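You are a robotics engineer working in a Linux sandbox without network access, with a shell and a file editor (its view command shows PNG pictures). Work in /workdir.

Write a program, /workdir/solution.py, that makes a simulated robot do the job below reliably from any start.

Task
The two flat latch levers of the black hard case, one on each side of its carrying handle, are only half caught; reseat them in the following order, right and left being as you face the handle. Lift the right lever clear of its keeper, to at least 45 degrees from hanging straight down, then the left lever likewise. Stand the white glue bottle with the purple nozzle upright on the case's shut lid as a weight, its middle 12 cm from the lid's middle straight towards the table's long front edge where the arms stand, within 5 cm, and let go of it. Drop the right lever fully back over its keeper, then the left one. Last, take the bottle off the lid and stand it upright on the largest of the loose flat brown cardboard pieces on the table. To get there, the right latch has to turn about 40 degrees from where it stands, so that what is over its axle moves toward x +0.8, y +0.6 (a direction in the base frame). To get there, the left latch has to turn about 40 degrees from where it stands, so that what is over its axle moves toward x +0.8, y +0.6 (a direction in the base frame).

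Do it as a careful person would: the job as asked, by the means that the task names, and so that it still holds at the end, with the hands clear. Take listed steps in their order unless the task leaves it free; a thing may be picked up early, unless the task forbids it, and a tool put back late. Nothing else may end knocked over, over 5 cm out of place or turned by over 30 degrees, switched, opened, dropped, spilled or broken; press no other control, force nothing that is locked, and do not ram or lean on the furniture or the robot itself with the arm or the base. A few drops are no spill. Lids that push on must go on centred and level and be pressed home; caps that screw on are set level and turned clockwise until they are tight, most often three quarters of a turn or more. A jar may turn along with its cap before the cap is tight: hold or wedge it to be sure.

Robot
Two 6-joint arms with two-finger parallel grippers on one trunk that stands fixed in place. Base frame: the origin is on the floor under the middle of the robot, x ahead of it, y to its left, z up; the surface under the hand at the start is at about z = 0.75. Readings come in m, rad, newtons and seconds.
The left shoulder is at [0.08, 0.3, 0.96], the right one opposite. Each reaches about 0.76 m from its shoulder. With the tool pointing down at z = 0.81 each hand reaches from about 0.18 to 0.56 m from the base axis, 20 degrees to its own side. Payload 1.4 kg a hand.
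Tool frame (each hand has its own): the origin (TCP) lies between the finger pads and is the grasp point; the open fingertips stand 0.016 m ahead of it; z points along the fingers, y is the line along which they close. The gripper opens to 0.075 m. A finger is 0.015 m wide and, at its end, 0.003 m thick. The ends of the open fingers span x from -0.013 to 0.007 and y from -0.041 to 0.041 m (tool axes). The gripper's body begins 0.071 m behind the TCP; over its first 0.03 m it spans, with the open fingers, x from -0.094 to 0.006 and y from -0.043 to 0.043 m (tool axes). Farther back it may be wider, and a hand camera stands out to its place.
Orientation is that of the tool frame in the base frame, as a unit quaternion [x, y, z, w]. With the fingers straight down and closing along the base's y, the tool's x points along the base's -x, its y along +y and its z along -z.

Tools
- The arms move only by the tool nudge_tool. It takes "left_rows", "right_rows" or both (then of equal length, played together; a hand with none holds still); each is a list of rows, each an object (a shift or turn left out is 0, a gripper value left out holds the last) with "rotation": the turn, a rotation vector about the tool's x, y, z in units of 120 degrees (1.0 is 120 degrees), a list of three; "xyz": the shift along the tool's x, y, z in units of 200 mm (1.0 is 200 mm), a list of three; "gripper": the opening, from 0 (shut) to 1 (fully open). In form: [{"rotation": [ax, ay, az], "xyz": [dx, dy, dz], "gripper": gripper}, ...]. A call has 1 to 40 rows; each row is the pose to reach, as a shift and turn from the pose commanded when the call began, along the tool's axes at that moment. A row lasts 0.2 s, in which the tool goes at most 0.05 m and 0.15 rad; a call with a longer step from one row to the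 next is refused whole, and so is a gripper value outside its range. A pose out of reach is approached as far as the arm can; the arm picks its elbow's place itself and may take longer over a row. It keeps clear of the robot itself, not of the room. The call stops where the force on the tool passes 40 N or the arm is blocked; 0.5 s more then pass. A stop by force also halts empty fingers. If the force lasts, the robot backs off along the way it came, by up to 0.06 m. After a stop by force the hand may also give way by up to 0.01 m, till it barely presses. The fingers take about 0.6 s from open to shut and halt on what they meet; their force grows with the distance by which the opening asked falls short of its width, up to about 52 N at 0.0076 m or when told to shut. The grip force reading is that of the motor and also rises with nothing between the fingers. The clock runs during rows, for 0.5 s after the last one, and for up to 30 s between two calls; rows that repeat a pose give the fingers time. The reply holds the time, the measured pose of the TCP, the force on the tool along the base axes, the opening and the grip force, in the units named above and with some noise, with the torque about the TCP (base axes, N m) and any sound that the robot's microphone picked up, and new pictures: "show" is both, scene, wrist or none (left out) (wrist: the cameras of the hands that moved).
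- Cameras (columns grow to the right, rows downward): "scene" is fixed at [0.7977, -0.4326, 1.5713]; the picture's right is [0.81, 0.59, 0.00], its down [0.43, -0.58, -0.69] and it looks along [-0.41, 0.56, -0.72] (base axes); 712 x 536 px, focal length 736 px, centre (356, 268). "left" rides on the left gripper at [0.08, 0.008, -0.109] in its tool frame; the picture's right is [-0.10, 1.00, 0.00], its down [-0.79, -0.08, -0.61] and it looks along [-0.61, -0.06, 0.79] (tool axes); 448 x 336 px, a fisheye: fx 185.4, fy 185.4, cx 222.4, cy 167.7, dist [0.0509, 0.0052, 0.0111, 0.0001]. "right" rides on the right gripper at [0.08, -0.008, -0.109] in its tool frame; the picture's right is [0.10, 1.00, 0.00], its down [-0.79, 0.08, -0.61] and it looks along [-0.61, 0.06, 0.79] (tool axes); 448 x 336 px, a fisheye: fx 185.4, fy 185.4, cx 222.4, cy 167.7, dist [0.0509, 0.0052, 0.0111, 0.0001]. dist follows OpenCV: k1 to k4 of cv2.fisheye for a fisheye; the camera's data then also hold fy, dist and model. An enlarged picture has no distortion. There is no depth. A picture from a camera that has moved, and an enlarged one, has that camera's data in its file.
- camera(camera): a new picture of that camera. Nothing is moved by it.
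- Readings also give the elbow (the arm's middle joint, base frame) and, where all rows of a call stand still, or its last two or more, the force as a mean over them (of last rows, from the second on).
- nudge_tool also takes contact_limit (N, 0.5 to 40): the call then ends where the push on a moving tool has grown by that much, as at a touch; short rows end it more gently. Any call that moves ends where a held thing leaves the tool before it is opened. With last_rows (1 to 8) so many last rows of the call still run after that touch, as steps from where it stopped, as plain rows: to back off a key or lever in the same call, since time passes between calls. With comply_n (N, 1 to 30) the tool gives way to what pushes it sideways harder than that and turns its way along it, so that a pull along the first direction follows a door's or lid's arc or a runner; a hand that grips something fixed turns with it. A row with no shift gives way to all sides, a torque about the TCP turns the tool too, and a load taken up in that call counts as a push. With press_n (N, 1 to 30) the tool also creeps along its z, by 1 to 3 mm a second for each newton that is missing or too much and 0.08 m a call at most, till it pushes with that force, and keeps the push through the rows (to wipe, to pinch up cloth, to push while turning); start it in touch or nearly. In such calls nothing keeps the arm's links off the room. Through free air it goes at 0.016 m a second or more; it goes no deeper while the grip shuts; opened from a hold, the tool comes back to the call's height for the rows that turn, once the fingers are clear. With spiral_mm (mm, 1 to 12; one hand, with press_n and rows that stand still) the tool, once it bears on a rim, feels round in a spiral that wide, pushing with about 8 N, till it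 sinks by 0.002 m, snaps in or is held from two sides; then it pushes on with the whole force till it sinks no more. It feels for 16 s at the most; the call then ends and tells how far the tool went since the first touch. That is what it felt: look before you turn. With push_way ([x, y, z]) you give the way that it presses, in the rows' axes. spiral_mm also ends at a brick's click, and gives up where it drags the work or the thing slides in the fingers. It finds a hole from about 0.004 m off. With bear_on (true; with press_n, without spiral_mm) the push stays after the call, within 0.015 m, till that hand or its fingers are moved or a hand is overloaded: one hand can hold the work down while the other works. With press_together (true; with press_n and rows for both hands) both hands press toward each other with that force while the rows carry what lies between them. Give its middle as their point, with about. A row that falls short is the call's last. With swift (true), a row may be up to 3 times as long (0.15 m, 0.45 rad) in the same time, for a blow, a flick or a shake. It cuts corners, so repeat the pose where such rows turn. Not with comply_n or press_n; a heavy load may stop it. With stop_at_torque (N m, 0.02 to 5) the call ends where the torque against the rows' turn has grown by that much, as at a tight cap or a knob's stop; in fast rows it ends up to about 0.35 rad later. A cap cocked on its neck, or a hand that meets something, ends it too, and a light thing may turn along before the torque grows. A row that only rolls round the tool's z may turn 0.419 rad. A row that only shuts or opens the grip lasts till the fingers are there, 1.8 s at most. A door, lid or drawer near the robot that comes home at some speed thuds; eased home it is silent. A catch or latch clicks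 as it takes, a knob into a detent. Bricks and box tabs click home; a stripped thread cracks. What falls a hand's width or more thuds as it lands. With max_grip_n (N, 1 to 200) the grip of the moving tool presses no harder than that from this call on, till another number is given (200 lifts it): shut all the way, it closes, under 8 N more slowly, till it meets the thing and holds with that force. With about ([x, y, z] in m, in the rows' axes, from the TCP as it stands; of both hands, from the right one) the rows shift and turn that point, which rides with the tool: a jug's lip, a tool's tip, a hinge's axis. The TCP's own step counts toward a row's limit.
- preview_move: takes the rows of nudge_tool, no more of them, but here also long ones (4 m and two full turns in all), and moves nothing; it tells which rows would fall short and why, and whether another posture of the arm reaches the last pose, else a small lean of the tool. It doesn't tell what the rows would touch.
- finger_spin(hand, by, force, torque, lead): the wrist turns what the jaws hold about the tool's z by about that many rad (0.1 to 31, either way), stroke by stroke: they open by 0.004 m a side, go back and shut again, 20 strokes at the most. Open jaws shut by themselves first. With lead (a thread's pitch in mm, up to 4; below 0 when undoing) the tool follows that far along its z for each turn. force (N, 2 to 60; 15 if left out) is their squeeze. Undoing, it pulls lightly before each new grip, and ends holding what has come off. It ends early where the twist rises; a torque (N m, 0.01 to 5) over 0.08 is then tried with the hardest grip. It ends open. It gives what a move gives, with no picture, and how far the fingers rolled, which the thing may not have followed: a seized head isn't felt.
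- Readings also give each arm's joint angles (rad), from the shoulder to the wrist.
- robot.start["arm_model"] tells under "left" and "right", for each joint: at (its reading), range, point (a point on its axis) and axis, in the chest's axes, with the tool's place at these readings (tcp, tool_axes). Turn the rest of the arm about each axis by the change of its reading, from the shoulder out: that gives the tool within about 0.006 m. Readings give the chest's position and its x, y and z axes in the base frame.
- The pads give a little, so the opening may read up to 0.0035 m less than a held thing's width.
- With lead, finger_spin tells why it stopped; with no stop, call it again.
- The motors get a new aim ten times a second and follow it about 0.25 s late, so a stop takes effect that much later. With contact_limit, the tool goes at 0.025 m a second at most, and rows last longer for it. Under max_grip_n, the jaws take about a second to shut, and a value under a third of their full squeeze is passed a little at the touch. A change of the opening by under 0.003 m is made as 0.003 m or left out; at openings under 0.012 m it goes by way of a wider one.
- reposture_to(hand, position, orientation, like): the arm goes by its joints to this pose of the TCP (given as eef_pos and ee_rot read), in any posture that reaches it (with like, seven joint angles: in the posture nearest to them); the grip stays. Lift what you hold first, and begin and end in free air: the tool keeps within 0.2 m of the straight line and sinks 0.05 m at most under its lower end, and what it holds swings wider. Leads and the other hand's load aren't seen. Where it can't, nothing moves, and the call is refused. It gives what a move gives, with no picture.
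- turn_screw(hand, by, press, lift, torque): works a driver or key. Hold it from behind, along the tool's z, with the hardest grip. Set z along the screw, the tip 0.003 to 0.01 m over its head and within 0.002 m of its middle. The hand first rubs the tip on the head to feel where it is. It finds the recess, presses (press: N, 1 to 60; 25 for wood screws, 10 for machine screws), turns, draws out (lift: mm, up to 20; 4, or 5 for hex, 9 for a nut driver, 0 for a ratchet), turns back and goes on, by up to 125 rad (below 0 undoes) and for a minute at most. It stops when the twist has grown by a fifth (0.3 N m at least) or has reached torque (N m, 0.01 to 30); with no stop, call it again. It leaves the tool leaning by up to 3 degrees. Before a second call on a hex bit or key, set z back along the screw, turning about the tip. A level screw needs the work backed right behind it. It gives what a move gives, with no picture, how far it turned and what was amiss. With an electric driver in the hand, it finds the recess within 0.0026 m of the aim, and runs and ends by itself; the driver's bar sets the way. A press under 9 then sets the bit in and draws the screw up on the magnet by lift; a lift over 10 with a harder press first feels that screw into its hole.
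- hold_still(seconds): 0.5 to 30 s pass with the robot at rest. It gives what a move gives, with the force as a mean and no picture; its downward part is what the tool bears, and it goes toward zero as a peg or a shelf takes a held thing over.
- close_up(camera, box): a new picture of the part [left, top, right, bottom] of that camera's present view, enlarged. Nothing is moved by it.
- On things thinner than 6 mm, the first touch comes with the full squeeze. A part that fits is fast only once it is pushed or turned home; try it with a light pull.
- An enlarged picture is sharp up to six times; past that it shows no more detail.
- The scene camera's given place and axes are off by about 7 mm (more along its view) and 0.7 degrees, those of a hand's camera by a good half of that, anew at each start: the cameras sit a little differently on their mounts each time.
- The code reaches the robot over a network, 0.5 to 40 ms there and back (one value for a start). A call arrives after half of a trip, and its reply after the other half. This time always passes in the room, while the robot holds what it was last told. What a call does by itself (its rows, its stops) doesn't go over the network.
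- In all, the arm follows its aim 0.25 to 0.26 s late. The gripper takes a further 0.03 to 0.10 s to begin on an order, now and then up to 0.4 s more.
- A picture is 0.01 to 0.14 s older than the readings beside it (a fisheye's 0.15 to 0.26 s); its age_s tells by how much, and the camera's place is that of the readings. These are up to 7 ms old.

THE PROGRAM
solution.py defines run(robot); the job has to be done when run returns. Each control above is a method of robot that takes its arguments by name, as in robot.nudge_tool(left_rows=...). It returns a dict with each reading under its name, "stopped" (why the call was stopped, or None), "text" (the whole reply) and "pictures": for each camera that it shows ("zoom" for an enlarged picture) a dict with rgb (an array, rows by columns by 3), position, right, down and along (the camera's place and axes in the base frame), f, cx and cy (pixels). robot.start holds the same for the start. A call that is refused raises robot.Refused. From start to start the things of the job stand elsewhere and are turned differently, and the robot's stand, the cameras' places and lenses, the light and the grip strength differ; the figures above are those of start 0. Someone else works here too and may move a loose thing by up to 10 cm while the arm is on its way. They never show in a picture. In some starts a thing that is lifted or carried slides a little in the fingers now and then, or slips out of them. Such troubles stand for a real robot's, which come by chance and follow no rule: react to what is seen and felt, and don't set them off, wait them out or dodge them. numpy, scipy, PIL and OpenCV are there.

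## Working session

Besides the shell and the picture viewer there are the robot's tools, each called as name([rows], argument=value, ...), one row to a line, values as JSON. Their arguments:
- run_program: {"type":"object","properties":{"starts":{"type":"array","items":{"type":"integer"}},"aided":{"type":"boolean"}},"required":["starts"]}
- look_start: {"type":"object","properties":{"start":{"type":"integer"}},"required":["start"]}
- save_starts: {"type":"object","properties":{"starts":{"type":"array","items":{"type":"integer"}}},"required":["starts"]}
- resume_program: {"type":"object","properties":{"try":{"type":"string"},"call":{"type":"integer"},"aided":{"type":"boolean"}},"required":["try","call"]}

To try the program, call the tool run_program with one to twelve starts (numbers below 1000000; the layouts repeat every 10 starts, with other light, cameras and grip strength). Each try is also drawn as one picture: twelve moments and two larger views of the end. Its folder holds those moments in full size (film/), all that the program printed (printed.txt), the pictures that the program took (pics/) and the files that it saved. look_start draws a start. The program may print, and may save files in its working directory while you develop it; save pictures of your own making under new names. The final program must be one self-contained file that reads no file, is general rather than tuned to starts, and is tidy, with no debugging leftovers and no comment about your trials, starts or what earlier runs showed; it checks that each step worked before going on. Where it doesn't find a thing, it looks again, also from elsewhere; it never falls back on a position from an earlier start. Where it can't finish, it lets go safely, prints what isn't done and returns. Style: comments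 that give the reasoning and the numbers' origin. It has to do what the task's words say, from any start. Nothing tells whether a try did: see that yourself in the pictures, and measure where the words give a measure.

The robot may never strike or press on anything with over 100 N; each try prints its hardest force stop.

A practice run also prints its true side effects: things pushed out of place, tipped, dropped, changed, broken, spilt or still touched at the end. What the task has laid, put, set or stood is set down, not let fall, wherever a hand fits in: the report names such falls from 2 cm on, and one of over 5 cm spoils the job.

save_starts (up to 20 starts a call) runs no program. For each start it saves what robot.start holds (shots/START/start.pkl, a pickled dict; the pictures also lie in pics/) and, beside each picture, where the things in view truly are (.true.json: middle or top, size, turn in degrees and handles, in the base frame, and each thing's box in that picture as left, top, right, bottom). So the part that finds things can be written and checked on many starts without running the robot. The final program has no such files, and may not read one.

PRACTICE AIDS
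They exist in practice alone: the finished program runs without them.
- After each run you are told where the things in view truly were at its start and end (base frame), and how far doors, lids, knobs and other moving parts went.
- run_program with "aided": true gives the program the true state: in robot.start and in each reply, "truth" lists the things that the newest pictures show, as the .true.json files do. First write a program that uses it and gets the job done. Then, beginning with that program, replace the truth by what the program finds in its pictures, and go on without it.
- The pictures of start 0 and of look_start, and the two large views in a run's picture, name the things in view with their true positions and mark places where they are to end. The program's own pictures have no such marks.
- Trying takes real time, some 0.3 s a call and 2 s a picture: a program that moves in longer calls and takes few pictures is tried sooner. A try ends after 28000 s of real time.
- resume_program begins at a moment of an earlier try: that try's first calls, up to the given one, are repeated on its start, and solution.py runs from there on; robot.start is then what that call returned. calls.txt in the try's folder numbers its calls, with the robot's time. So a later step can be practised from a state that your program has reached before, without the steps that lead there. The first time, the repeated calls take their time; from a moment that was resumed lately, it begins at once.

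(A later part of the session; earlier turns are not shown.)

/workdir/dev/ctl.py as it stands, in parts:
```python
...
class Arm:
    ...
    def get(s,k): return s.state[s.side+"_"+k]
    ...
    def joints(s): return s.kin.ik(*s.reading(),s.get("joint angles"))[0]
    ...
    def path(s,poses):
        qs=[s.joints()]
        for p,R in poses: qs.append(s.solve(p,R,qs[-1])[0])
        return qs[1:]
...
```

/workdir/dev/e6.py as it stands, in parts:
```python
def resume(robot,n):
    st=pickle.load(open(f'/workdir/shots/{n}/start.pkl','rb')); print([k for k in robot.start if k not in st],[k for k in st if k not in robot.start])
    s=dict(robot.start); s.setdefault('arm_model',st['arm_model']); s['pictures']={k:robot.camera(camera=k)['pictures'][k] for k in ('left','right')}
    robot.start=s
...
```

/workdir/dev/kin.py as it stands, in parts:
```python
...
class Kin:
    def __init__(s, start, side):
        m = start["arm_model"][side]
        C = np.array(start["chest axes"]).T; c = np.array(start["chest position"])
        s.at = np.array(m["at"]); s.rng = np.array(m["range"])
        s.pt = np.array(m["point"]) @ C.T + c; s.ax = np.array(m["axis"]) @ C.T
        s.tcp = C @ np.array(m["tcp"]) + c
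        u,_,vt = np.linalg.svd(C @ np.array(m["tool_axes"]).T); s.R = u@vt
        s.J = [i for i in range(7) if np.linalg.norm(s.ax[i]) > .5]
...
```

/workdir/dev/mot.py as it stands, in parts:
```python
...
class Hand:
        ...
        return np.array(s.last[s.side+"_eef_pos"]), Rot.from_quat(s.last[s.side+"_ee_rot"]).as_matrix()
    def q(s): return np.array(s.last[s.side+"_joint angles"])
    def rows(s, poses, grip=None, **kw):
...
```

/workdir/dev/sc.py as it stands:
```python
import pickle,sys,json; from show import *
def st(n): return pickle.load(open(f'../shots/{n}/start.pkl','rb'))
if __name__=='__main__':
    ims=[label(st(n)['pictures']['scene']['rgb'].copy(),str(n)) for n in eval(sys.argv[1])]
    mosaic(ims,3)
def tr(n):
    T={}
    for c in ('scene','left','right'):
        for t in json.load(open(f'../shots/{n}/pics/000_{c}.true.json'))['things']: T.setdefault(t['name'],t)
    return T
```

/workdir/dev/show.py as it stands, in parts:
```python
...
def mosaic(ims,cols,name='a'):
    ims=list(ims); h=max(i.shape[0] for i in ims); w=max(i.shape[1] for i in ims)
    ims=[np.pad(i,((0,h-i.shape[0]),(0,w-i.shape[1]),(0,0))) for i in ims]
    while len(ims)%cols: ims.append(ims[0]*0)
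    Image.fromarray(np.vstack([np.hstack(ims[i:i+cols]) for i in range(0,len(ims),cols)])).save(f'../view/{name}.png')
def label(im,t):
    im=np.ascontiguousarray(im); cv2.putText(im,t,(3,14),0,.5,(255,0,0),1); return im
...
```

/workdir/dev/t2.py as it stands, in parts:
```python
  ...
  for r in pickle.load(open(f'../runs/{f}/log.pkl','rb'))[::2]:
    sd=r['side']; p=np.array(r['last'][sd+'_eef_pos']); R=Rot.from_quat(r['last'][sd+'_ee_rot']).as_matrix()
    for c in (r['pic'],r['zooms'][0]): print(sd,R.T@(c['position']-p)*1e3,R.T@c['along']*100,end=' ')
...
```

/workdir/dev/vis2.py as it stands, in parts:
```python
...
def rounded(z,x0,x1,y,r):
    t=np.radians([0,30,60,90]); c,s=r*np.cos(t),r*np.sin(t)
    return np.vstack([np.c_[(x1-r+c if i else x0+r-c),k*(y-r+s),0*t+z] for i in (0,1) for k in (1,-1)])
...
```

View /workdir/view/a.png

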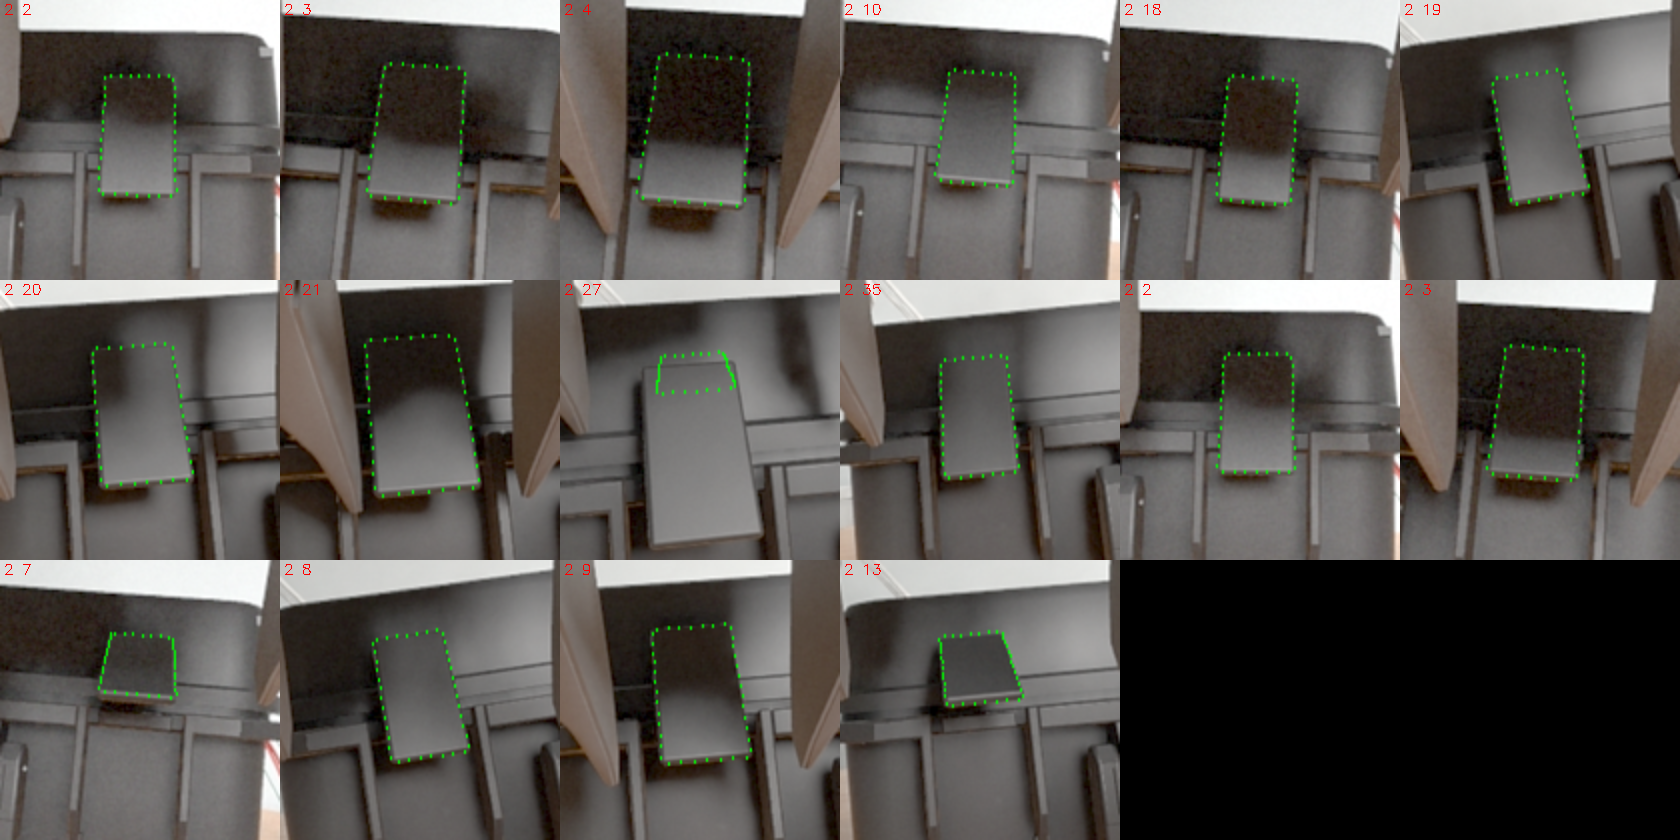

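```bash
mkdir -p /workdir/src; cd /workdir/src; cat > a_geometry.py <<'E'
"""Reseat the two latches of the hard case, with the glue bottle as a weight on its lid.

The scene camera finds the case, the bottle and the cardboard sheet. It is off by up to 3 cm
and the hands by some millimetres and degrees, so before every touch the hand's own camera
sights the thing again and the hand's reading is corrected until both agree.

Each lever is pinched by its side edges and raised along its arc, and later stroked shut with
the closed fingertips. The left hand carries the bottle, as only it reaches the lid's middle.
Lengths are in metres and angles in degrees, except in tables marked as millimetres.
"""
import cv2
import numpy as np
from scipy.spatial.transform import Rotation

MM = 1e-3
UP = np.array([0.0, 0.0, 1.0])
TABLE = 0.75  # height of the table top, as the task gives it


class Setback(Exception):
    """A step did not go as it should; it can be tried again from a safe pose."""


# ---------------------------------------------------------------- geometry

def norm(v):
    return float(np.linalg.norm(v))


def unit(v):
    return np.asarray(v, float) / norm(v)


def turn(vector):
    """Rotation matrix of a rotation vector (rad)."""
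    return cv2.Rodrigues(np.asarray(vector, float))[0]


def turn_vector(R):
    return Rotation.from_matrix(R).as_rotvec()


def yawed(degrees):
    return turn(UP * np.radians(degrees))


def bearing(v):
    return float(np.degrees(np.arctan2(v[1], v[0])))


def squared_up(M):
    """The rotation nearest to a matrix whose entries were rounded."""
    u, _, vt = np.linalg.svd(M)
    return u @ vt


def onto(a, b):
    """The shortest rotation that takes the unit vector a to b."""
    axis = np.cross(a, b)
    return turn(axis / (norm(axis) + 1e-12) * np.arctan2(norm(axis), a @ b))


def tool_axes(heading, pitch):
    """Fingers pointing along `heading` and `pitch` below level, closing horizontally."""
    s, c = np.sin(np.radians(pitch)), np.cos(np.radians(pitch))
    return yawed(heading) @ np.array([[-s, 0, c], [0, 1, 0], [-c, 0, -s]])


def ease(t):
    t = np.clip(t, 0, 1)
    return t * t * (3 - 2 * t)


class Pose:
    """A frame: its origin p and its axes, the columns of R."""

    def __init__(self, p, R):
        self.p, self.R = np.asarray(p, float), R

    def at(self, local):
        return self.p + np.asarray(local, float) @ self.R.T

    def local(self, point):
        return (np.asarray(point, float) - self.p) @ self.R

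    def moved(self, by):
        return Pose(self.p + by, self.R)

    def ahead(self, distance):
        return self.moved(self.R[:, 2] * distance)

    def inverse(self):
        return Pose(-self.p @ self.R, self.R.T)

    def __matmul__(self, other):
        return Pose(self.at(other.p), self.R @ other.R)

    def steps_to(self, goal, step, angle):
        """Poses on the straight way to `goal`, at most `step` and `angle` (rad) apart."""
        w = turn_vector(goal.R @ self.R.T)
        n = int(np.ceil(max(1, norm(goal.p - self.p) / step, norm(w) / angle)))
        return [Pose(self.p + (goal.p - self.p) * k / n, turn(w * k / n) @ self.R)
                for k in range(1, n + 1)]


E
cat > b_pictures.py <<'E'
# ---------------------------------------------------------------- pictures

class View:
    """A picture with its camera; `hidden` marks the pixels that the robot itself covers."""

    def __init__(self, picture):
        self.rgb = picture["rgb"]
        self.h, self.w = self.rgb.shape[:2]
        axes = np.column_stack([picture["right"], picture["down"], picture["along"]])
        self.pose = Pose(picture["position"], squared_up(axes))
        self.f, self.centre = picture["f"], np.array([picture["cx"], picture["cy"]])
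        self.dist = picture.get("dist")
        self.hidden = np.zeros((self.h, self.w), bool)

    def _stretch(self, angle):
        return np.polyval(np.r_[np.asarray(self.dist)[::-1], 1], angle * angle)

    def project(self, points):
        q = self.pose.local(points)
        if self.dist is None:
            return self.centre + self.f * q[..., :2] / np.maximum(q[..., 2:], 1e-3)
        r = np.linalg.norm(q[..., :2], axis=-1, keepdims=True) + 1e-9
        angle = np.arctan2(r, q[..., 2:])
        return self.centre + self.f * q[..., :2] / r * angle * self._stretch(angle)

    def rays(self, pixels):
        d = (np.asarray(pixels, float) - self.centre) / self.f
        r = np.linalg.norm(d, axis=-1, keepdims=True) + 1e-9
        angle = np.arctan(r)
        if self.dist is not None:
            for _ in range(8):
                angle = r / self._stretch(angle)
        return np.concatenate([d / r * np.sin(angle), np.cos(angle)], -1) @ self.pose.R.T

    def on_level(self, pixels, z):
        """Where the rays of these pixels come down to the height z."""
        d = self.rays(pixels)
        return self.pose.p + d * (z - self.pose.p[2]) / np.minimum(d[..., 2:], -1e-3)

    def pixels_per_metre(self, point):
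        return self.f / norm(point - self.pose.p)

    def cover(self, points, shrink=1):
        """Mask of the convex outline of these points."""
        mask = np.zeros((self.h // shrink, self.w // shrink), np.uint8)
        px = np.clip((self.project(points) + 0.5) / shrink - 0.5, -3000, 3000)
        cv2.fillConvexPoly(mask, cv2.convexHull((px * 16).astype(np.int32)), 1, cv2.LINE_8, 4)
        return mask

    def box(self, point, radius):
        """The square of the picture that holds a ball round `point`, kept inside the picture."""
        half = min(radius * self.pixels_per_metre(point), self.h / 2)
        x, y = np.clip(self.project(point), half, [self.w - half, self.h - half])
        return [int(x - half), int(y - half), int(x + half), int(y + half)]

    def part(self, box, zoom):
        """A part of this picture, resampled by `zoom`."""
        left, top, right, bottom = box
        way = cv2.INTER_AREA if zoom < 1 else cv2.INTER_CUBIC
        part = View.__new__(View)
        part.rgb = cv2.resize(self.rgb[top:bottom, left:right], None, fx=zoom, fy=zoom,
                              interpolation=way)
        part.h, part.w = part.rgb.shape[:2]
        part.hidden = cv2.resize(self.hidden[top:bottom, left:right].astype(np.uint8),
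                                 (part.w, part.h)) > 0
        part.pose, part.dist, part.f = self.pose, self.dist, self.f * zoom
        part.centre = (self.centre - [left, top] + 0.5) * zoom - 0.5
        return part

    def colours(self):
        return blur(self.rgb.astype(np.float32), 1)


def blur(image, sigma):
    return cv2.GaussianBlur(image, (0, 0), sigma)


def grown(mask, pixels):
    return cv2.dilate(mask.astype(np.uint8), np.ones((2 * pixels + 1,) * 2, np.uint8)) > 0


def sample(image, pixels, outside=0.0):
    """Values of a one-channel image at an array of pixel positions."""
    pixels = np.asarray(pixels, np.float32)
    values = cv2.remap(image, pixels.reshape(-1, pixels.shape[-2], 2), None, cv2.INTER_LINEAR,
                       borderMode=cv2.BORDER_CONSTANT, borderValue=outside)
    return values.reshape(pixels.shape[:-1])


def warmth(rgb):
    """Red over blue, whatever the brightness: table above 0.5, cardboard 0.3, grey things 0."""
    return (rgb[..., 0] - rgb[..., 2]) / (rgb[..., 0] + rgb[..., 2] + 12)


def purpleness(rgb):
    """Both red and blue over green: about 0.1 on the bottle's cap, below 0 on the rest."""
    return (np.minimum(rgb[..., 0], rgb[..., 2]) - rgb[..., 1]) / (rgb.sum(-1) + 40)


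class Edges:
    """Edge strength (0 to 1) in twelve directions, blurred to three levels from coarse to fine.

    Strength saturates a little above the picture's grain, so that the faint black-on-black
    edges of the case count about as much as its outline does.
    """
    DIRECTIONS = 12
    BLURS = (6, 2.5, 1)
    UNSEEN = 0.12  # about what a line scores by chance

    def __init__(self, image, hidden, faint):
        self.h, self.w = image.shape[:2]
        smooth = blur(image, 0.8)
        gx, gy = cv2.Sobel(smooth, cv2.CV_32F, 1, 0) / 8, cv2.Sobel(smooth, cv2.CV_32F, 0, 1) / 8
        y, x = np.mgrid[-5:6, -5:6]
        maps = []
        for angle in np.arange(self.DIRECTIONS) * np.pi / self.DIRECTIONS:
            c, s = np.cos(angle), np.sin(angle)
            streak = np.exp(-(x * c + y * s) ** 2 / 0.4 - (y * c - x * s) ** 2 / 14)
            streak = (streak / streak.sum()).astype(np.float32)
            across = np.abs(cv2.filter2D(gx * c + gy * s, -1, streak))
            along = np.abs(cv2.filter2D(gy * c - gx * s, -1, streak))
            maps.append(np.maximum(np.atleast_3d(across - along).max(2), 0))
        maps = np.array(maps, np.float32)
        maps /= maps + np.float32(max(3 * np.median(maps.max(0)), faint))
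        maps[:, hidden] = self.UNSEEN
        self.levels = [np.vstack([blur(m, sigma) for m in maps]) for sigma in self.BLURS]

    def along(self, pixels, tangents, level):
        """Strength at these pixels of edges that run along `tangents`."""
        normal = np.arctan2(tangents[..., 1], tangents[..., 0]) / np.pi + 0.5
        sheet = np.round(normal * self.DIRECTIONS) % self.DIRECTIONS
        values = sample(self.levels[level], pixels + np.stack([0 * sheet, sheet * self.h], -1))
        inside = ((pixels >= 0) & (pixels <= [self.w - 1, self.h - 1])).all(-1)
        return np.where(inside, values, self.UNSEEN)


def evolve(score, spread, rounds, size, first, seed=0):
    """Differential evolution round zero: the best offset and its score.

    score(offsets, level) rates many offsets at once; `rounds` gives the number of
    generations for each level, coarse ones first.
    """
    rng = np.random.default_rng(seed)
    spread = np.asarray(spread, float)
    X = rng.normal(size=(first, len(spread))) * spread
    X[0] = 0
    for level, count in enumerate(rounds):
        S = score(X, level)
        keep = np.argsort(-S)[:size]
        X, S = X[keep], S[keep]
        for _ in range(count):
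            a, b = rng.integers(size, size=(2, size))
            good = np.argsort(-S)[rng.integers(size // 5, size=size)]
            Y = (X + rng.uniform(0, 0.9, (size, 1)) * (X[good] - X)
                 + rng.uniform(0.2, 0.7, (size, 1)) * (X[a] - X[b])
                 + rng.normal(size=X.shape) * spread * 0.01)
            T = score(Y, level)
            better = T > S
            X[better], S[better] = Y[better], T[better]
    return X[S.argmax()], S.max()


def displaced(offsets, points, about):
    """The points under each offset: a shift, then a rotation vector about the point `about`."""
    R = Rotation.from_rotvec(offsets[:, 3:]).as_matrix()
    return (points - about) @ R.transpose(0, 2, 1) + (about + offsets[:, :3])[:, None]


def displacement(offset, about):
    R = turn(offset[3:])
    return Pose(about + offset[:3] - R @ about, R)


def dotted(lines, step):
    """Points about `step` apart on lines given in millimetres: places, directions, line numbers."""
    places, directions, numbers = [], [], []
    for number, (a, b) in enumerate(np.array(lines, float) * MM):
        n = max(1, round(norm(b - a) / step))
        places += [a + (b - a) * (k + 0.5) / n for k in range(n)]
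        directions += [unit(b - a)] * n
        numbers += [number] * n
    return np.array(places), np.array(directions), np.array(numbers)


E
cat > c_things.py <<'E'
# ---------------------------------------------------------------- the case
# Its frame has the origin on the table midway under the levers' axles, x into the case, y to the
# left as one faces the handle and z up. All of its sizes were measured in calibrated pictures.

AXLE_HEIGHT = 0.130
LEVER_Y = {"right": -0.1163, "left": 0.1163}
LEVER_WIDTH = 0.0274
HALF_CAUGHT = 20  # angle at which a lever rests on its keeper
LID_MIDDLE = np.array([0.1716, 0, 0])
LID_TOP = TABLE + 0.163


def rounded_slab(z, front, back, half_width, radius):
    t = np.radians([0, 30, 60, 90])
    dx, dy = radius * (1 - np.cos(t)), radius * (1 - np.sin(t))
    return np.vstack([np.c_[x, side * (half_width - dy), np.full(4, z)]
                      for x in (front + dx, back - dx) for side in (1, -1)])


# The case's hull in millimetres: foot, rim, the lid's shoulder and its top.
CASE_HULL = MM * np.vstack([
    rounded_slab(0, 6, 337, 167, 22), rounded_slab(108, -5, 346, 182, 30),
    rounded_slab(150, 7, 336, 177, 22), rounded_slab(164, 15, 328, 169, 18)])
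# Boxes to keep clear of, as lowest and highest corner: the case and the room that each lever sweeps.
CASE_BOXES = [((-0.012, -0.184, 0), (0.346, 0.184, 0.164))] + [
    ((-0.05, y - 0.014, 0.08), (0, y + 0.014, 0.14)) for y in LEVER_Y.values()]


def level_line(x, z, y0, y1):
    return (x, y0, z), (x, y1, z)


def upright_line(x, y, z0, z1):
    return (x, y, z0), (x, y, z1)


def mirrored(lines):
    return lines + [tuple((x, -y, z) for x, y, z in line) for line in lines]


# Edges of the left half of the case's front, in millimetres.
FRONT_OUTLINE = [level_line(12, 0, 0, 150), level_line(12, 158, 0, 150)]
FRONT_DETAIL = [
    # the lid's rim
    level_line(4, 117, 0, 98), level_line(4, 108, 0, 98),
    level_line(4, 117, 135, 155), level_line(4, 108, 135, 155),
    # the flanges under it
    level_line(-10, 96.5, 42, 90), level_line(-10, 104, 42, 90),
    level_line(-7, 97, 142, 158), level_line(-7, 104, 142, 158),
    level_line(4, 97, 0, 28), level_line(4, 104, 0, 28),
    # the ribs on both sides of the lever
    upright_line(-7.3, 92, 62, 102), upright_line(-7.3, 95.3, 62, 102),
    upright_line(-7.3, 137.7, 62, 102), upright_line(-7.3, 141, 62, 96),
    upright_line(7.5, 91.5, 4, 42), upright_line(7.5, 97, 4, 42),
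    upright_line(7.5, 136.5, 4, 42), upright_line(7.5, 142, 4, 42),
    # the hanging handle
    upright_line(-11, 70, 51, 80), upright_line(-11, 36, 46, 80),
    ((-11, 70, 49), (-12, 51, 16)), ((-12, 36, 43), (-12, 31, 33)), ((-12, 51, 16), (-12, 31, 15)),
    level_line(-5, 33, 0, 28), level_line(-5, 14, 0, 28), level_line(-11, 62, 46, 60),
    upright_line(-11, 45, 63, 78), upright_line(-11, 61, 63, 78), upright_line(-12, 30, 16, 32)]


def on_lever(angle, along, out):
    """A point of a lever at y = 0, `along` it from the axle and `out` toward its outer face."""
    s, c = np.sin(np.radians(angle)), np.cos(np.radians(angle))
    return np.array([-along * s - out * c, 0, AXLE_HEIGHT - along * c + out * s])


def find_case(view, handle_side):
    """The case as the hull that covers most black and least else, or None.

    Its outline is nearly square, so it tells the heading only up to quarter turns; the one
    nearest to the heading `handle_side` is taken.
    """
    rgb = view.colours()
    warm, bright = warmth(rgb), rgb.max(2)
    if not (warm > 0.5).any():
        return None
    # Shadows on the table are dark too, but they stay orange.
    black = np.minimum(np.clip((0.42 - warm) / 0.12, -1, 1),
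                       np.clip((0.6 - bright / np.median(bright[warm > 0.5])) / 0.12, -1, 1))
    # What seems nearer than 0.3 m at the lid's height is the robot's own dark stand.
    grid = np.dstack(np.meshgrid(np.arange(view.w), np.arange(view.h)))
    black[view.on_level(grid, LID_TOP)[..., 0] < 0.3] = -0.5
    black[view.hidden] = 0
    shrinks = (8, 2)
    maps = [cv2.resize(black, (view.w // k, view.h // k), interpolation=cv2.INTER_AREA)
            for k in shrinks]

    def pose(x):
        return Pose(np.r_[x[:2], TABLE] - yawed(x[2]) @ LID_MIDDLE, yawed(x[2]))

    def fit(start, spread, rounds, first):
        def score(X, level):
            covers = (view.cover(pose(x).at(CASE_HULL), shrinks[level]) for x in start + X)
            return np.array([cv2.mean(maps[level], c)[0] * cv2.countNonZero(c) for c in covers])
        return start + evolve(score, spread, rounds, 40, first)[0]

    x = fit(np.array([0.75, 0, handle_side]), (0.15, 0.25, 35), (30,), 1000)
    x[2] = handle_side + (x[2] - handle_side + 45) % 90 - 45
    case = pose(fit(x, (0.015, 0.015, 2.5), (5, 20), 100))
    inside = view.cover(case.at(CASE_HULL)) > 0
    border = grown(inside, 12) & ~inside & ~view.hidden
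    seen = inside & ~view.hidden
    if seen.sum() < 0.6 * inside.sum() or not seen.any() or not border.any():
        return None
    return case if (black[seen] > 0).mean() > 0.9 and (black[border] < 0).mean() > 0.6 else None


class CaseFront:
    """A hand camera's picture of the case's front."""

    def __init__(self, view):
        self.view = view
        grey = np.log(view.rgb.astype(np.float32).mean(2) + 10)
        self.edges = Edges(grey, view.hidden, 0.012)
        self.shade = np.where(view.hidden, np.float32("nan"), blur(grey, 2))

    def fit(self, guess, y, reach, twist, seed=0):
        """The case's pose, sought within about `reach` and `twist` (rad) of the guess.

        Also gives the mean strength of the front's edges there: about 0.7 when the fit is
        right, under 0.45 when it is wrong.
        """
        view = self.view
        # The round corners (radius 20 mm) show an outline that depends on the camera's place.
        eye = guess.local(view.pose.p)[:2] / MM
        corners = []
        for side in (1, -1):
            dx, dy = unit(np.array([32, side * 158]) - eye)
            x, across = 32 - 20 * side * dy, side * 158 + 20 * side * dx
            corners += [upright_line(x, across, 12, 90), upright_line(x, across, 122, 148)]
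        points, ways, _ = dotted(mirrored(FRONT_OUTLINE + FRONT_DETAIL) + corners, 0.007)
        tangents = view.project(guess.at(points + ways * MM)) - view.project(guess.at(points))
        rim, _, line = dotted(mirrored(FRONT_OUTLINE) + corners, 0.014)
        outward = np.array([-UP, UP] * 2 + [[0, 1, 0]] * 2 + [[0, -1, 0]] * 2)[line]
        about = np.array([0, y, 0.09])
        spread = np.repeat([reach, twist], 3)

        def score(X, level):
            def pixels(p):
                return view.project(guess.at(displaced(X, p, about)))
            # Darker inside the outline than outside: this draws the coarse search to the case.
            gap = outward * (0.007, 0.004, 0.003)[level]
            step = (sample(self.shade, pixels(rim + gap), np.nan)
                    - sample(self.shade, pixels(rim - gap), np.nan))
            darker = np.nan_to_num(np.clip(step, -0.3, 0.6), nan=0.3).mean(1)
            return (self.edges.along(pixels(points), tangents, level).mean(1)
                    + (0.4, 0.25, 0.1)[level] * darker - 0.0015 * ((X / spread) ** 2).sum(1))

        best, _ = evolve(score, spread, (20, 25, 35), 120, 4000, seed)
        case = guess @ displacement(best, about)
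        px = view.project(case.at(points))
        seen = sample((~view.hidden).astype(np.float32), px) > 0.5
        return case, self.edges.along(px, tangents, 2)[seen].mean() if seen.mean() > 0.3 else 0

    def lever_angle(self, case, y):
        """The angle at which the outline of the lever's outer face fits best."""
        def rating(angle, middle):
            # The face is 7.4 mm out from the axle and reaches from -3.3 to 46.9 mm along.
            (a, b), (c, d) = [[(on_lever(angle, along, 0.0074) + [0, middle + half, 0]) / MM
                               for along in (-0.0033, 0.0469)]
                              for half in (LEVER_WIDTH / 2, -LEVER_WIDTH / 2)]
            points, ways, line = dotted([(a, b), (c, d), (b, d)], 0.002)
            px = self.view.project(case.at(points))
            tangents = self.view.project(case.at(points + ways * 0.002)) - px
            # Summed by length in the picture, so that a part of the outline doesn't pass for all.
            gain = (self.edges.along(px, tangents, 2) - 0.35) * np.linalg.norm(tangents, axis=1)
            return gain @ np.where(line == 2, 1.5, 1)

        return max(range(0, 71, 2),
                   key=lambda angle: max(rating(angle, y + dy * MM) for dy in (-1, 0, 1)))


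# ---------------------------------------------------------------- the bottle
# Its frame has the origin in the middle of its foot, x along its wide side and z up the nozzle.

def oval(z, a, b, squareness=2.0):
    t = np.arange(24) * np.pi / 12
    x, y = (np.sign(c) * np.abs(c) ** (2 / squareness) for c in (np.cos(t), np.sin(t)))
    return np.c_[a * x, b * y, np.full(24, z)] * MM


# Body, cap and nozzle as convex parts, in millimetres, fitted to its outline in close-ups.
BOTTLE_PARTS = [
    np.vstack([oval(0, 28, 16, 2.6), oval(2, 31, 19, 2.6), oval(6, 32.5, 20.5, 2.6),
               oval(99, 32.5, 20.5, 2.6), oval(107, 29, 17.5, 2.4), oval(128, 14, 14)]),
    np.vstack([oval(135, 14.3, 14.3), oval(149, 14.3, 14.3)]),
    np.vstack([oval(149, 7.3, 7.3), oval(175, 3.6, 3.6)])]
CAP = np.array([0, 0, 0.148])  # the middle of what is purple
BOTTLE_THICKNESS = 0.042
BOTTLE_WEIGHT = 2.8  # N, from the force that the hand bears with it
# Balls (x, y, z, radius) that fill the bottle, for keeping clear.
BOTTLE_BALLS = np.array([(x, 0, z, 0.022) for x in (-0.012, 0.012) for z in (0.02, 0.045, 0.07, 0.095)]
                        + [(0, 0, 0.12, 0.02), (0, 0, 0.142, 0.016), (0, 0, 0.168, 0.008)])


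def upright(bottle):
    return bottle.R[2, 2] > np.cos(np.radians(15))


def purple_spots(view):
    """Pixels of the purple patches whose size suits the cap (about 7 cm2), likeliest first."""
    mask = (purpleness(view.colours()) > 0.04).astype(np.uint8)
    _, _, stats, middles = cv2.connectedComponentsWithStats(mask)
    spots = []
    for count, px in zip(stats[1:, cv2.CC_STAT_AREA], middles[1:]):
        area = count / view.pixels_per_metre(view.on_level(px, TABLE + CAP[2])) ** 2
        if 1.2e-4 < area < 3e-3:
            spots.append((abs(np.log(area / 7e-4)), px))
    return [px for _, px in sorted(spots, key=lambda spot: spot[0])[:4]]


class BottleView:
    """A picture in which the bottle's outline is sought."""

    def __init__(self, view):
        self.view = view
        log = np.log(view.rgb.astype(np.float32) + 12)
        # In shade the white body is as bright as the table, and only its hue differs.
        channels = np.dstack([log.mean(2), 0.7 * (log[..., 0] - log[..., 2])])
        self.edges = Edges(channels, view.hidden, 0.03)
        purple = np.clip(purpleness(view.colours()) / 0.05, 0, 1)
        self.purple = [blur(purple, sigma) for sigma in Edges.BLURS]

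    def outline(self, bottle):
        """Points of the bottle on its outline, their tangents in the picture and which are purple."""
        shown = [self.view.project(bottle.at(part)).astype(np.float32) for part in BOTTLE_PARTS]
        hulls = [cv2.convexHull(px, returnPoints=False)[:, 0] for px in shown]
        rows = []
        for k, (part, hull) in enumerate(zip(BOTTLE_PARTS, hulls)):
            loop = part[np.r_[hull, hull[0]]]
            run = np.r_[0, np.cumsum(np.linalg.norm(np.diff(loop, axis=0), axis=1))]
            marks = np.arange(0, run[-1], 0.003 if k else 0.006)
            points, further = (np.column_stack([np.interp(marks + ahead, run, c) for c in loop.T])
                               for ahead in (0, 0.001))
            px = self.view.project(bottle.at(points))
            tangents = self.view.project(bottle.at(further)) - px
            tangents /= np.linalg.norm(tangents, axis=1, keepdims=True) + 1e-9
            free = [all(cv2.pointPolygonTest(shown[j][hulls[j]], (float(x), float(y)), False) < 0
                        for j in (1, 2) if j != k) for x, y in px]
            rows.append(np.c_[points, tangents, np.full(len(marks), k)][free])
        rows = np.vstack(rows)
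        return rows[:, :3], rows[:, 3:5], rows[:, 5] > 0

    def fit(self, guess, spread, thorough=True):
        """The score (about 0.9 or more when right) and pose of the bottle near a guess.

        `spread` tells how far to seek: three shifts and three turns (rad) in the base's axes.
        """
        points, tangents, purple = self.outline(guess)
        if purple.all() or not purple.any():
            return 0, guess
        outward = np.c_[tangents[:, 1], -tangents[:, 0]][purple]
        # The foot's short curve tells the distance, so it weighs three times as much.
        weights = np.where(points[:, 2] < 0.007, 3.0, 1.0) * ~purple
        weights = 0.7 * weights / weights.sum() + 0.2 * purple / purple.sum()
        points, about, spread = guess.at(points), guess.at(CAP), np.array(spread)

        def score(X, level):
            px = self.view.project(displaced(X, points, about))
            gap = outward * (1.2 * Edges.BLURS[level] + 1)
            contrast = (sample(self.purple[level], px[:, purple] - gap)
                        - sample(self.purple[level], px[:, purple] + gap))
            return (self.edges.along(px, tangents, level) @ weights + 0.4 * contrast.mean(1)
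                    - 0.002 * ((X / spread) ** 2).sum(1))

        search = ((15, 15, 20), 80, 2000) if thorough else ((4, 4, 6), 20, 60)
        best, quality = evolve(score, spread, *search)
        return quality, displacement(best, about) @ guess

    def best_of(self, guesses):
        """The best fit among guesses that already have the cap in its place."""
        spread = (0.003, 0.003, 0.003, 0.006, 0.006, 0.05)
        return max((self.fit(guess, spread, False) for guess in guesses), key=lambda fit: fit[0])


def standing_under(cap):
    return [Pose(cap - CAP, yawed(yaw)) for yaw in range(0, 180, 15)]


def lying_behind(cap):
    flat = np.array([[0, 0, 1], [1, 0, 0], [0, 1, 0]], float)
    return [Pose(cap - yawed(yaw) @ flat @ CAP, yawed(yaw) @ flat) for yaw in range(0, 360, 10)]


# ---------------------------------------------------------------- the cardboard

# Half the sides of the largest piece. The other loose pieces are under half as long, so they
# cannot fill this outline.
SHEET = np.array([0.153, 0.111]) / 2
SHEET_TOP = TABLE + 0.003


def find_sheet(view):
    """The sheet as a rectangle of pale brown with the table's deeper orange all round, or None."""
    rgb = view.colours()
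    warm, red = warmth(rgb), rgb[..., 0]
    if not (warm > 0.5).any():
        return None
    # Glare on the table is as pale as cardboard, but overexposed.
    lit = (red > 0.35 * np.median(red[warm > 0.5])) & (red < 250)
    brown = np.minimum(np.clip((warm - 0.12) / 0.06, 0, 1), np.clip((0.52 - warm) / 0.08, 0, 1))
    brown = np.where(view.hidden, np.nan, brown * lit).astype(np.float32)
    warm = np.where(view.hidden | (warm < 0.12), np.nan, warm).astype(np.float32)
    t = np.linspace(-0.85, 0.85, 7)
    inner = np.array([(x, y) for x in t for y in t[::2]]) * SHEET
    rim = np.array([(x, s) for s in (-1, 1) for x in t] + [(s, y) for s in (-1, 1) for y in t]) * SHEET
    outward = np.repeat([(0, -1), (0, 1), (-1, 0), (1, 0)], len(t), 0)
    middle = np.array([0.42, 0, SHEET_TOP])  # of the part of the table that the arms reach

    def values(image, X, points):
        c, s = np.cos(X[:, 2:]), np.sin(X[:, 2:])
        x, y = points.T
        places = np.stack([X[:, :1] + c * x - s * y, X[:, 1:2] + s * x + c * y, 0 * c * x], -1)
        return sample(image, view.project(middle + places), np.nan)

    def score(X, level):
        gap = outward * (0.016, 0.005)[level]
        step = np.clip((values(warm, X, rim + gap) - values(warm, X, rim - gap)) / 0.15, -1, 1)
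        return (0.6 * np.nan_to_num(step, nan=0.2).mean(1)
                + 0.4 * np.nan_to_num(values(brown, X, inner), nan=0.4).mean(1))

    # A sheet in full view scores 1, one that is half hidden 0.65, bare table under 0.4.
    x, quality = evolve(score, (0.14, 0.28, 1.5), (25, 25), 120, 12000)
    return Pose(middle + [x[0], x[1], 0], turn(UP * x[2])) if quality > 0.6 else None


E
cd /workdir/dev; cat > t12.py <<'E'
import sys,pickle,json,time,glob; sys.path.insert(0,'/workdir/dev')
src=''.join(open(f).read() for f in sorted(glob.glob('/workdir/src/[abc]_*.py'))); exec(src)
from sc import st,tr
np.set_printoptions(precision=1,suppress=True,linewidth=200)
bad=0
for n in range(0,60,3):
    T=tr(n); v=View(st(n)['pictures']['scene']); c=find_case(v,35); s=find_sheet(v); t0=time.time()
    px=purple_spots(v)[0]; cap=v.on_level(px,TABLE+.148); box=v.box(cap,.19); F=BottleView(v.part(box,460/(box[2]-box[0])))
    q,b=F.best_of(standing_under(cap)); q2,_=F.best_of(lying_behind(v.on_level(px,TABLE+.021)))
    print(n,c and ((c.at(LID_MIDDLE)-T['case lid']['centre'])[:2]*1e3,round(bearing(c.R[:,0]))),s and (s.p-T['cardboard sheet']['centre'])[:2]*1e3,round(q,2),round(q2,2),round((bearing(b.R[:,0])-T['glue bottle']['yaw']+90)%180-90),round(time.time()-t0,1))
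E
python3 t12.py
```

```text
0 (array([-13.5,   6.7]), 35) [-15.5   6.8] 0.99 0.51 -3 0.7
3 (array([-28.9,   1.1]), 36) [-26.6   1.3] 1.1 0.7 -1 0.6
6 (array([ -7.7, -23.5]), 36) [-11.2 -12.1] 0.93 0.51 -1 0.6
9 (array([ 1.3, -6.4]), 35) [  5.3 -11.1] 1.05 0.46 -7 0.6
12 (array([-3.3, 10.6]), 35) [-7.9 13.4] 1.07 0.55 -1 0.6
15 (array([3.8, 5.3]), 34) [-5.3 10.4] 0.83 0.52 1 0.6
18 (array([ 7.3, -3.3]), 35) [ 3.2 -8.8] 0.94 0.54 -12 0.6
21 (array([ 9.3, 22.3]), 35) [10.2 26.5] 1.05 0.46 0 0.7
24 (array([  4. , -12.4]), 36) [  1.8 -12.7] 0.88 0.45 1 0.7
27 (array([10.3, -5.1]), 36) [  7.8 -13. ] 0.89 0.55 -6 0.6
30 (array([-5.3, -1. ]), 35) [-6.  -6.2] 0.85 0.62 -5 0.6
33 (array([9.8, 2.7]), 35) [ 4.8 -1.1] 1.0 0.45 3 0.6
36 (array([-4.3,  9. ]), 36) [-1.1  8.6] 1.04 0.39 -2 0.6
39 (array([-0.6,  7.8]), 35) [0.4 4.7] 1.06 0.69 -7 0.6
42 (array([ 0.8, 13.3]), 34) [-1.5 14. ] 1.03 0.7 -10 0.6
45 (array([-19.2,   5. ]), 34) [-21.6  -2.7] 1.02 0.72 2 0.6
48 (array([2.5, 7. ]), 34) [3.2 9.7] 1.04 0.53 2 0.6
51 (array([-13.1,   9.6]), 36) [-22.4  14.2] 1.03 0.45 5 0.6
54 (array([ 1.5, 13.1]), 35) [ 0.7 10.6] 1.06 0.43 -1 0.6
57 (array([-4.2,  4.3]), 37) [-15.   -5.9] 0.96 0.69 -5 0.6
```

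```bash
cd /workdir/src; cat > d_arm.py <<'E'
# ---------------------------------------------------------------- the arms

OPEN = 0.075
# Boxes of the hand camera's picture: the widest one that enlarges well, which holds the fingers
# and what lies before them.
WIDE = [104, 30, 344, 270]
# A finger's outermost corner in the hand camera's view, in tool axes, and how far that lies
# outside the pad's face.
FINGERTIP = np.array([0.006, 0, 0.0155])
FINGERTIP_OUT = 0.0022
# How far each joint stops short of its aim for friction (rad), and its stiffness (N m / rad),
# from comparing readings with commands. The third entry is no joint.
FRICTION = np.array([3, 11, 0, 8, 6, 8, 5.5]) * 1e-3
STIFFNESS = np.array([80, 80, 80, 15, 15, 15])
# Balls (x, y, z, radius, in tool axes) round the gripper's body, the wrist and the camera on its
# stalk, and round one finger with y counted from its pad.
HAND_BALLS = np.array([
    (-0.02, 0, -0.088, 0.03), (-0.065, 0, -0.088, 0.03), (-0.0435, 0, -0.125, 0.035),
    (-0.0435, 0, -0.165, 0.04), (-0.09, 0, -0.166, 0.045),
    (0.08, 0, -0.109, 0.018), (0.045, 0, -0.135, 0.012), (0.01, 0, -0.16, 0.012)])
FINGER_BALLS = np.array([(0, 0.002, 0.008, 0.01), (-0.015, 0.007, -0.025, 0.018),
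                         (-0.028, 0.011, -0.06, 0.025)])
LINK_RADIUS = 0.042


class Joints:
    """An arm's kinematics, from the robot's own arm model."""
    MOVING = [0, 1, 3, 4, 5, 6]

    def __init__(self, start, side):
        model = start["arm_model"][side]
        chest = Pose(start["chest position"], np.array(start["chest axes"]).T)
        self.zero, self.range = np.array(model["at"]), np.array(model["range"])
        self.points, self.axes = chest.at(model["point"]), np.array(model["axis"]) @ chest.R.T
        self.tool = chest @ Pose(model["tcp"], squared_up(np.array(model["tool_axes"]).T))

    def forward(self, q):
        """The tool's pose, and a point and the direction of each joint's axis."""
        link = Pose(np.zeros(3), np.eye(3))
        points, axes = [], []
        for j in self.MOVING:
            points.append(link.at(self.points[j]))
            axes.append(link.R @ unit(self.axes[j]))
            R = turn(axes[-1] * (q[j] - self.zero[j]))
            link = Pose(points[-1] - R @ points[-1], R) @ link
        return link @ self.tool, np.array(points), np.array(axes)

    def inverse(self, goal, seed=None):
        """Joint angles for a pose, and by how much they miss it (a radian counts as 0.2 m)."""
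        if seed is None:
            seed = self.zero.copy()
            seed[0] = -np.radians(bearing(goal.p - self.points[0]))
            seed[4] = 0.2
        q = np.array(seed, float)
        for _ in range(40):
            tool, points, axes = self.forward(q)
            error = np.r_[goal.p - tool.p, 0.2 * turn_vector(goal.R @ tool.R.T)]
            if norm(error) < 1e-4:
                break
            J = np.vstack([np.cross(axes, tool.p - points).T, 0.2 * axes.T])
            step = J.T @ np.linalg.solve(J @ J.T + 2e-4 * np.eye(6), error)
            q[self.MOVING] += step * min(1, 0.4 / np.abs(step).max())
            q = np.clip(q, *self.range.T)
        return q, norm(error)

    def slack(self, q):
        """How far (rad) the joints are from their stops, and the elbow from being straight."""
        to_stops = np.minimum(q - self.range[:, 0], self.range[:, 1] - q)[self.MOVING]
        return min(to_stops.min(), q[3] - 0.45)


class Arm:
    """One arm. Its poses are meant as the cameras see them: reading plus `shift` and `twist`."""

    def __init__(self, robot, side):
        self.robot, self.side, self.state = robot, side, robot.start
        self.joints = Joints(robot.start, side)
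        self.shift, self.twist = np.zeros(3), np.eye(3)
        self.mount = np.zeros(3)  # how far the camera sits from its given place, in tool axes
        self.aim, self.aim_known = self.reading(), False
        self.clicked = False
        self.load = None  # the bottle's pose in the tool frame while it is held
        # Raised and swung outward, the arm hides nothing from the scene camera.
        outward = 1 if side == "left" else -1
        self.rest = Pose([0.24, 0.5 * outward, 1.0], tool_axes(52 * outward, 70))

    # -- where it is

    def reading(self):
        quaternion = self.state[self.side + "_ee_rot"]
        return Pose(self.state[self.side + "_eef_pos"], Rotation.from_quat(quaternion).as_matrix())

    def corrected(self, reading):
        return Pose(reading.p + self.shift, reading.R @ self.twist)

    def pose(self):
        return self.corrected(self.reading())

    def width(self):
        return self.state[self.side + "_width"]

    def angles(self):
        return self.joints.inverse(self.reading(), self.state[self.side + "_joint angles"])[0]

    def solve(self, goal, seed=None):
        return self.joints.inverse(Pose(goal.p - self.shift, goal.R @ self.twist.T), seed)

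    def reaches(self, goal, seed=None):
        """Joint angles that reach a pose with 0.1 rad to spare, or None."""
        q, miss = self.solve(goal, seed)
        return q if miss < MM and self.joints.slack(q) > 0.1 else None

    def balls(self, q, width=OPEN):
        """Centres and radii of balls that hold the hand and both links at these angles."""
        tool, points, _ = self.joints.forward(q)
        finger = FINGER_BALLS + [0, width / 2, 0, 0]
        hand = np.vstack([HAND_BALLS, finger, finger * [1, -1, 1, 1]])
        t = np.linspace(0, 1, 6)[:, None]
        links = np.vstack([points[k] + (points[k + 1] - points[k]) * t for k in (1, 2)])
        return (np.vstack([self.corrected(tool).at(hand[:, :3]), links + self.shift]),
                np.r_[hand[:, 3], np.full(len(links), LINK_RADIUS)])

    def correct(self, known, seen):
        """The hand's camera saw at `seen` what is known to be at `known`."""
        reading, true = self.reading(), known @ seen.inverse() @ self.pose()
        self.shift, self.twist = true.p - reading.p, reading.R.T @ true.R

    # -- moving

    def anchor(self, reading):
        """Go to a pose in free air by an absolute order.

        Rows count from the pose last commanded, which no reading tells; after this it is known.
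        """
        self.state = self.robot.reposture_to(
            hand=self.side, position=reading.p.tolist(),
            orientation=Rotation.from_matrix(reading.R).as_quat().tolist(),
            like=self.state[self.side + "_joint angles"])
        self.aim, self.aim_known = reading, True
        self._check_stop()

    def _check_stop(self):
        if self.state["stopped"]:
            self.aim, self.aim_known = self.reading(), False
            raise Setback(f"the {self.side} arm was stopped: {self.state['stopped']}")

    def play(self, aims, width=None, **options):
        """Command these poses one after the other, within nudge_tool's limits for rows and calls."""
        poses = [self.aim]
        for aim in aims:
            poses += poses[-1].steps_to(aim, 0.045, 0.14)
        for first in range(1, len(poses), 40):
            batch = poses[first:first + 40]
            rows = [{"xyz": (self.aim.local(pose.p) / 0.2).tolist(),
                     "rotation": (turn_vector(self.aim.R.T @ pose.R) / np.radians(120)).tolist()}
                    for pose in batch]
            if width is not None:
                rows[0]["gripper"] = min(width / OPEN, 1.0)
            self.state = self.robot.nudge_tool(**{self.side + "_rows": rows}, **options)
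            self.aim = batch[-1]
            self.clicked |= any(line.startswith("heard") and "click" in line
                                for line in self.state["text"].splitlines())
            self._check_stop()

    def follow(self, path, push=None, trim=0, **options):
        """Go through these joint angles, pushing with `push` (N; one force, or one for each step).

        The joints are soft, so each is aimed past its goal by what friction and the push take.
        Without a push given, a held bottle's weight is borne.
        """
        if push is None:
            push = UP * BOTTLE_WEIGHT * (self.load is not None)
        last, lead, aims = self.angles(), np.zeros(7), []
        for q, force in zip(path, np.broadcast_to(push, (len(path), 3))):
            moving = np.abs(q - last) > 0.002
            lead, last = np.where(moving, np.sign(q - last), lead), np.where(moving, q, last)
            tool, points, axes = self.joints.forward(q)
            aim = q + lead * FRICTION
            aim[Joints.MOVING] += np.cross(axes, tool.p - points) @ force / STIFFNESS
            aims.append(self.joints.forward(aim)[0].moved(trim))
        self.play(aims, **options)

    def path(self, poses):
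        path = [self.angles()]
        for pose in poses:
            path.append(self.solve(pose, path[-1])[0])
        return path[1:]

    def line(self, goal, step=0.02, **options):
        self.follow(self.path(self.pose().steps_to(goal, step, 0.08)), **options)

    def settle(self, goal, tries=3, **options):
        """Go straight to a pose, and again until the hand is within 2 mm of it.

        What is left over is added to the aim only by small amounts, as it may be due to a touch.
        """
        trim = np.zeros(3)
        for _ in range(tries):
            self.line(goal, trim=trim, **options)
            left = goal.p - self.pose().p
            if norm(left) < 0.002:
                break
            trim = trim + 0.7 * np.clip(left, -0.004, 0.004)

    def jaws(self, width, force=30):
        self.play([self.aim], width=width, max_grip_n=force)
        return self.width()

    # -- looking

    def look(self, box=None):
        if box is None:
            view = View(self.robot.camera(camera=self.side)["pictures"][self.side])
        else:
            view = View(self.robot.close_up(camera=self.side, box=box)["pictures"]["zoom"])
        tool = self.pose()
        view.pose = tool @ (self.reading().inverse() @ view.pose).moved(self.mount)
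        half = self.width() / 2
        parts = [[(x, y, z) for x in (-0.094, 0.008) for y in (-0.052, 0.052) for z in (-0.069, -0.1)]]
        finger = [(0.006, 0, 0.016), (0.006, 0.003, 0.016), (-0.004, 0, 0.016), (-0.004, 0.003, 0.016),
                  (0.007, 0, -0.07), (0.007, 0.022, -0.07), (-0.06, 0, -0.07), (-0.06, 0.022, -0.07),
                  (0.007, 0.022, -0.052), (-0.055, 0, -0.05)]
        parts += [[(x, side * (half + y), z) for x, y, z in finger] for side in (1, -1)]
        for corners in np.array(parts[:1]), np.array(parts[1:]):
            for part in corners:
                # Points between the corners too, as the fisheye bends straight edges.
                points = np.vstack([(part[:, None] * t + part * (1 - t)).reshape(-1, 3)
                                    for t in (0.25, 0.5)])
                view.hidden |= view.cover(tool.at(points)) > 0
        view.hidden = grown(view.hidden, 3)
        return view

    def find_mount(self):
        """Find the camera's true place on the hand from both fingertips, seen against the table."""
        eye = View(self.robot.start["pictures"][self.side])
        start = self.robot.start
        tool = Pose(start[self.side + "_eef_pos"],
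                    Rotation.from_quat(start[self.side + "_ee_rot"]).as_matrix())
        x, y = (int(c) for c in eye.project(tool.at(FINGERTIP)))
        offset = fingertip_offset(self.look([x - 70, y - 55, x + 70, y + 85]), self.pose(), self.width())
        if offset is not None:
            self.mount = self.mount + offset
        return offset is not None


def fingertip_offset(view, tool, width):
    """How far the camera must be moved (tool axes) to see both fingertips where they are, or None."""
    rgb = view.colours()
    half = width / 2 + FINGERTIP_OUT
    size = int(view.f * 0.09)  # 12 mm at the fingertips' distance
    tips = []
    for side in (-1, 1):
        px = view.project(tool.at(FINGERTIP + [0, side * half, 0]))
        left, top = (max(0, int(c) - size) for c in px)
        window = rgb[top:top + 3 * size, left:left + 2 * size]
        # The fingers come in from below, greyer and darker than the table beyond them.
        table = np.log(window[..., 0] + 10) + 2 * warmth(window)
        finger = table < (np.median(table[:size // 2]) + np.percentile(table, 8)) / 2
        count, labels = cv2.connectedComponents(finger.astype(np.uint8))
        if not labels[-1].any():
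            return None
        ys, xs = np.nonzero(labels == np.bincount(labels[-1], minlength=count)[1:].argmax() + 1)
        tips.append([left + xs[ys <= ys.min() + 2].mean(), top + ys.min() - 0.5])
    a, b = view.rays(tips) @ tool.R
    apart = np.array([0, 2 * half, 0])
    to_a, to_b = np.linalg.lstsq(np.column_stack([-a, b]), apart, rcond=None)[0]
    offset = FINGERTIP - (to_a * a + to_b * b) / 2 - tool.local(view.pose.p)
    # The mount is off by about 4 mm along each axis, and both tips must lie on the closing line.
    return offset if norm(offset) < 0.014 and norm(to_b * b - to_a * a - apart) < 0.002 else None


E
cd /workdir/dev; cat > t13.py <<'E'
import sys,pickle,json,time,glob; sys.path.insert(0,'/workdir/dev')
src=''.join(open(f).read() for f in sorted(glob.glob('/workdir/src/[abcd]_*.py'))); exec(src)
from sc import st,tr,mosaic,label
np.set_printoptions(precision=1,suppress=True,linewidth=200)
ims=[];E=[]
for n in range(60):
  s=st(n)
  for side in ('left','right'):
    tool=Pose(s[side+'_eef_pos'],Rotation.from_quat(s[side+'_ee_rot']).as_matrix()); v=View(s['pictures'][side]); x,y=(int(c) for c in v.project(tool.at(FINGERTIP)))
    u=v.part([x-70,y-55,x+70,y+85],3.2); o=fingertip_offset(u,tool,s[side+'_width'])
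    if o is not None: E.append(o*1e3); u.pose=u.pose.moved(tool.R@o)
    im=(255*(u.rgb/255.)**.6).astype(np.uint8)
    for k in (1,-1): cv2.circle(im,tuple(int(round(c)) for c in u.project(tool.at(FINGERTIP+[0,k*(.0375+.0022),0]))),2,(0,255,0) if o is not None else (255,0,0),-1)
    if o is None or norm(o)>.0095: print(n,side,None if o is None else o*1e3); ims.append(label(im[100:280],'%d %s'%(n,side)))
E=np.array(E); print(E.mean(0),E.std(0)); mosaic(ims[:20],4)
E
python3 t13.py
```

```text
3 right [ 6.5 -2.3 -6.6]
17 right [-4.4 10.3  7.5]
26 right [ 8.9  0.4 -5.6]
30 left [ 6.9 -0.1 -7.5]
36 right None
37 right [-6.2  1.5  9.8]
44 left None
52 left [ 8.5  1.3 -6.6]
58 right None
[ 0.6  0.8 -0.3] [3.7 2.7 3.8]
```

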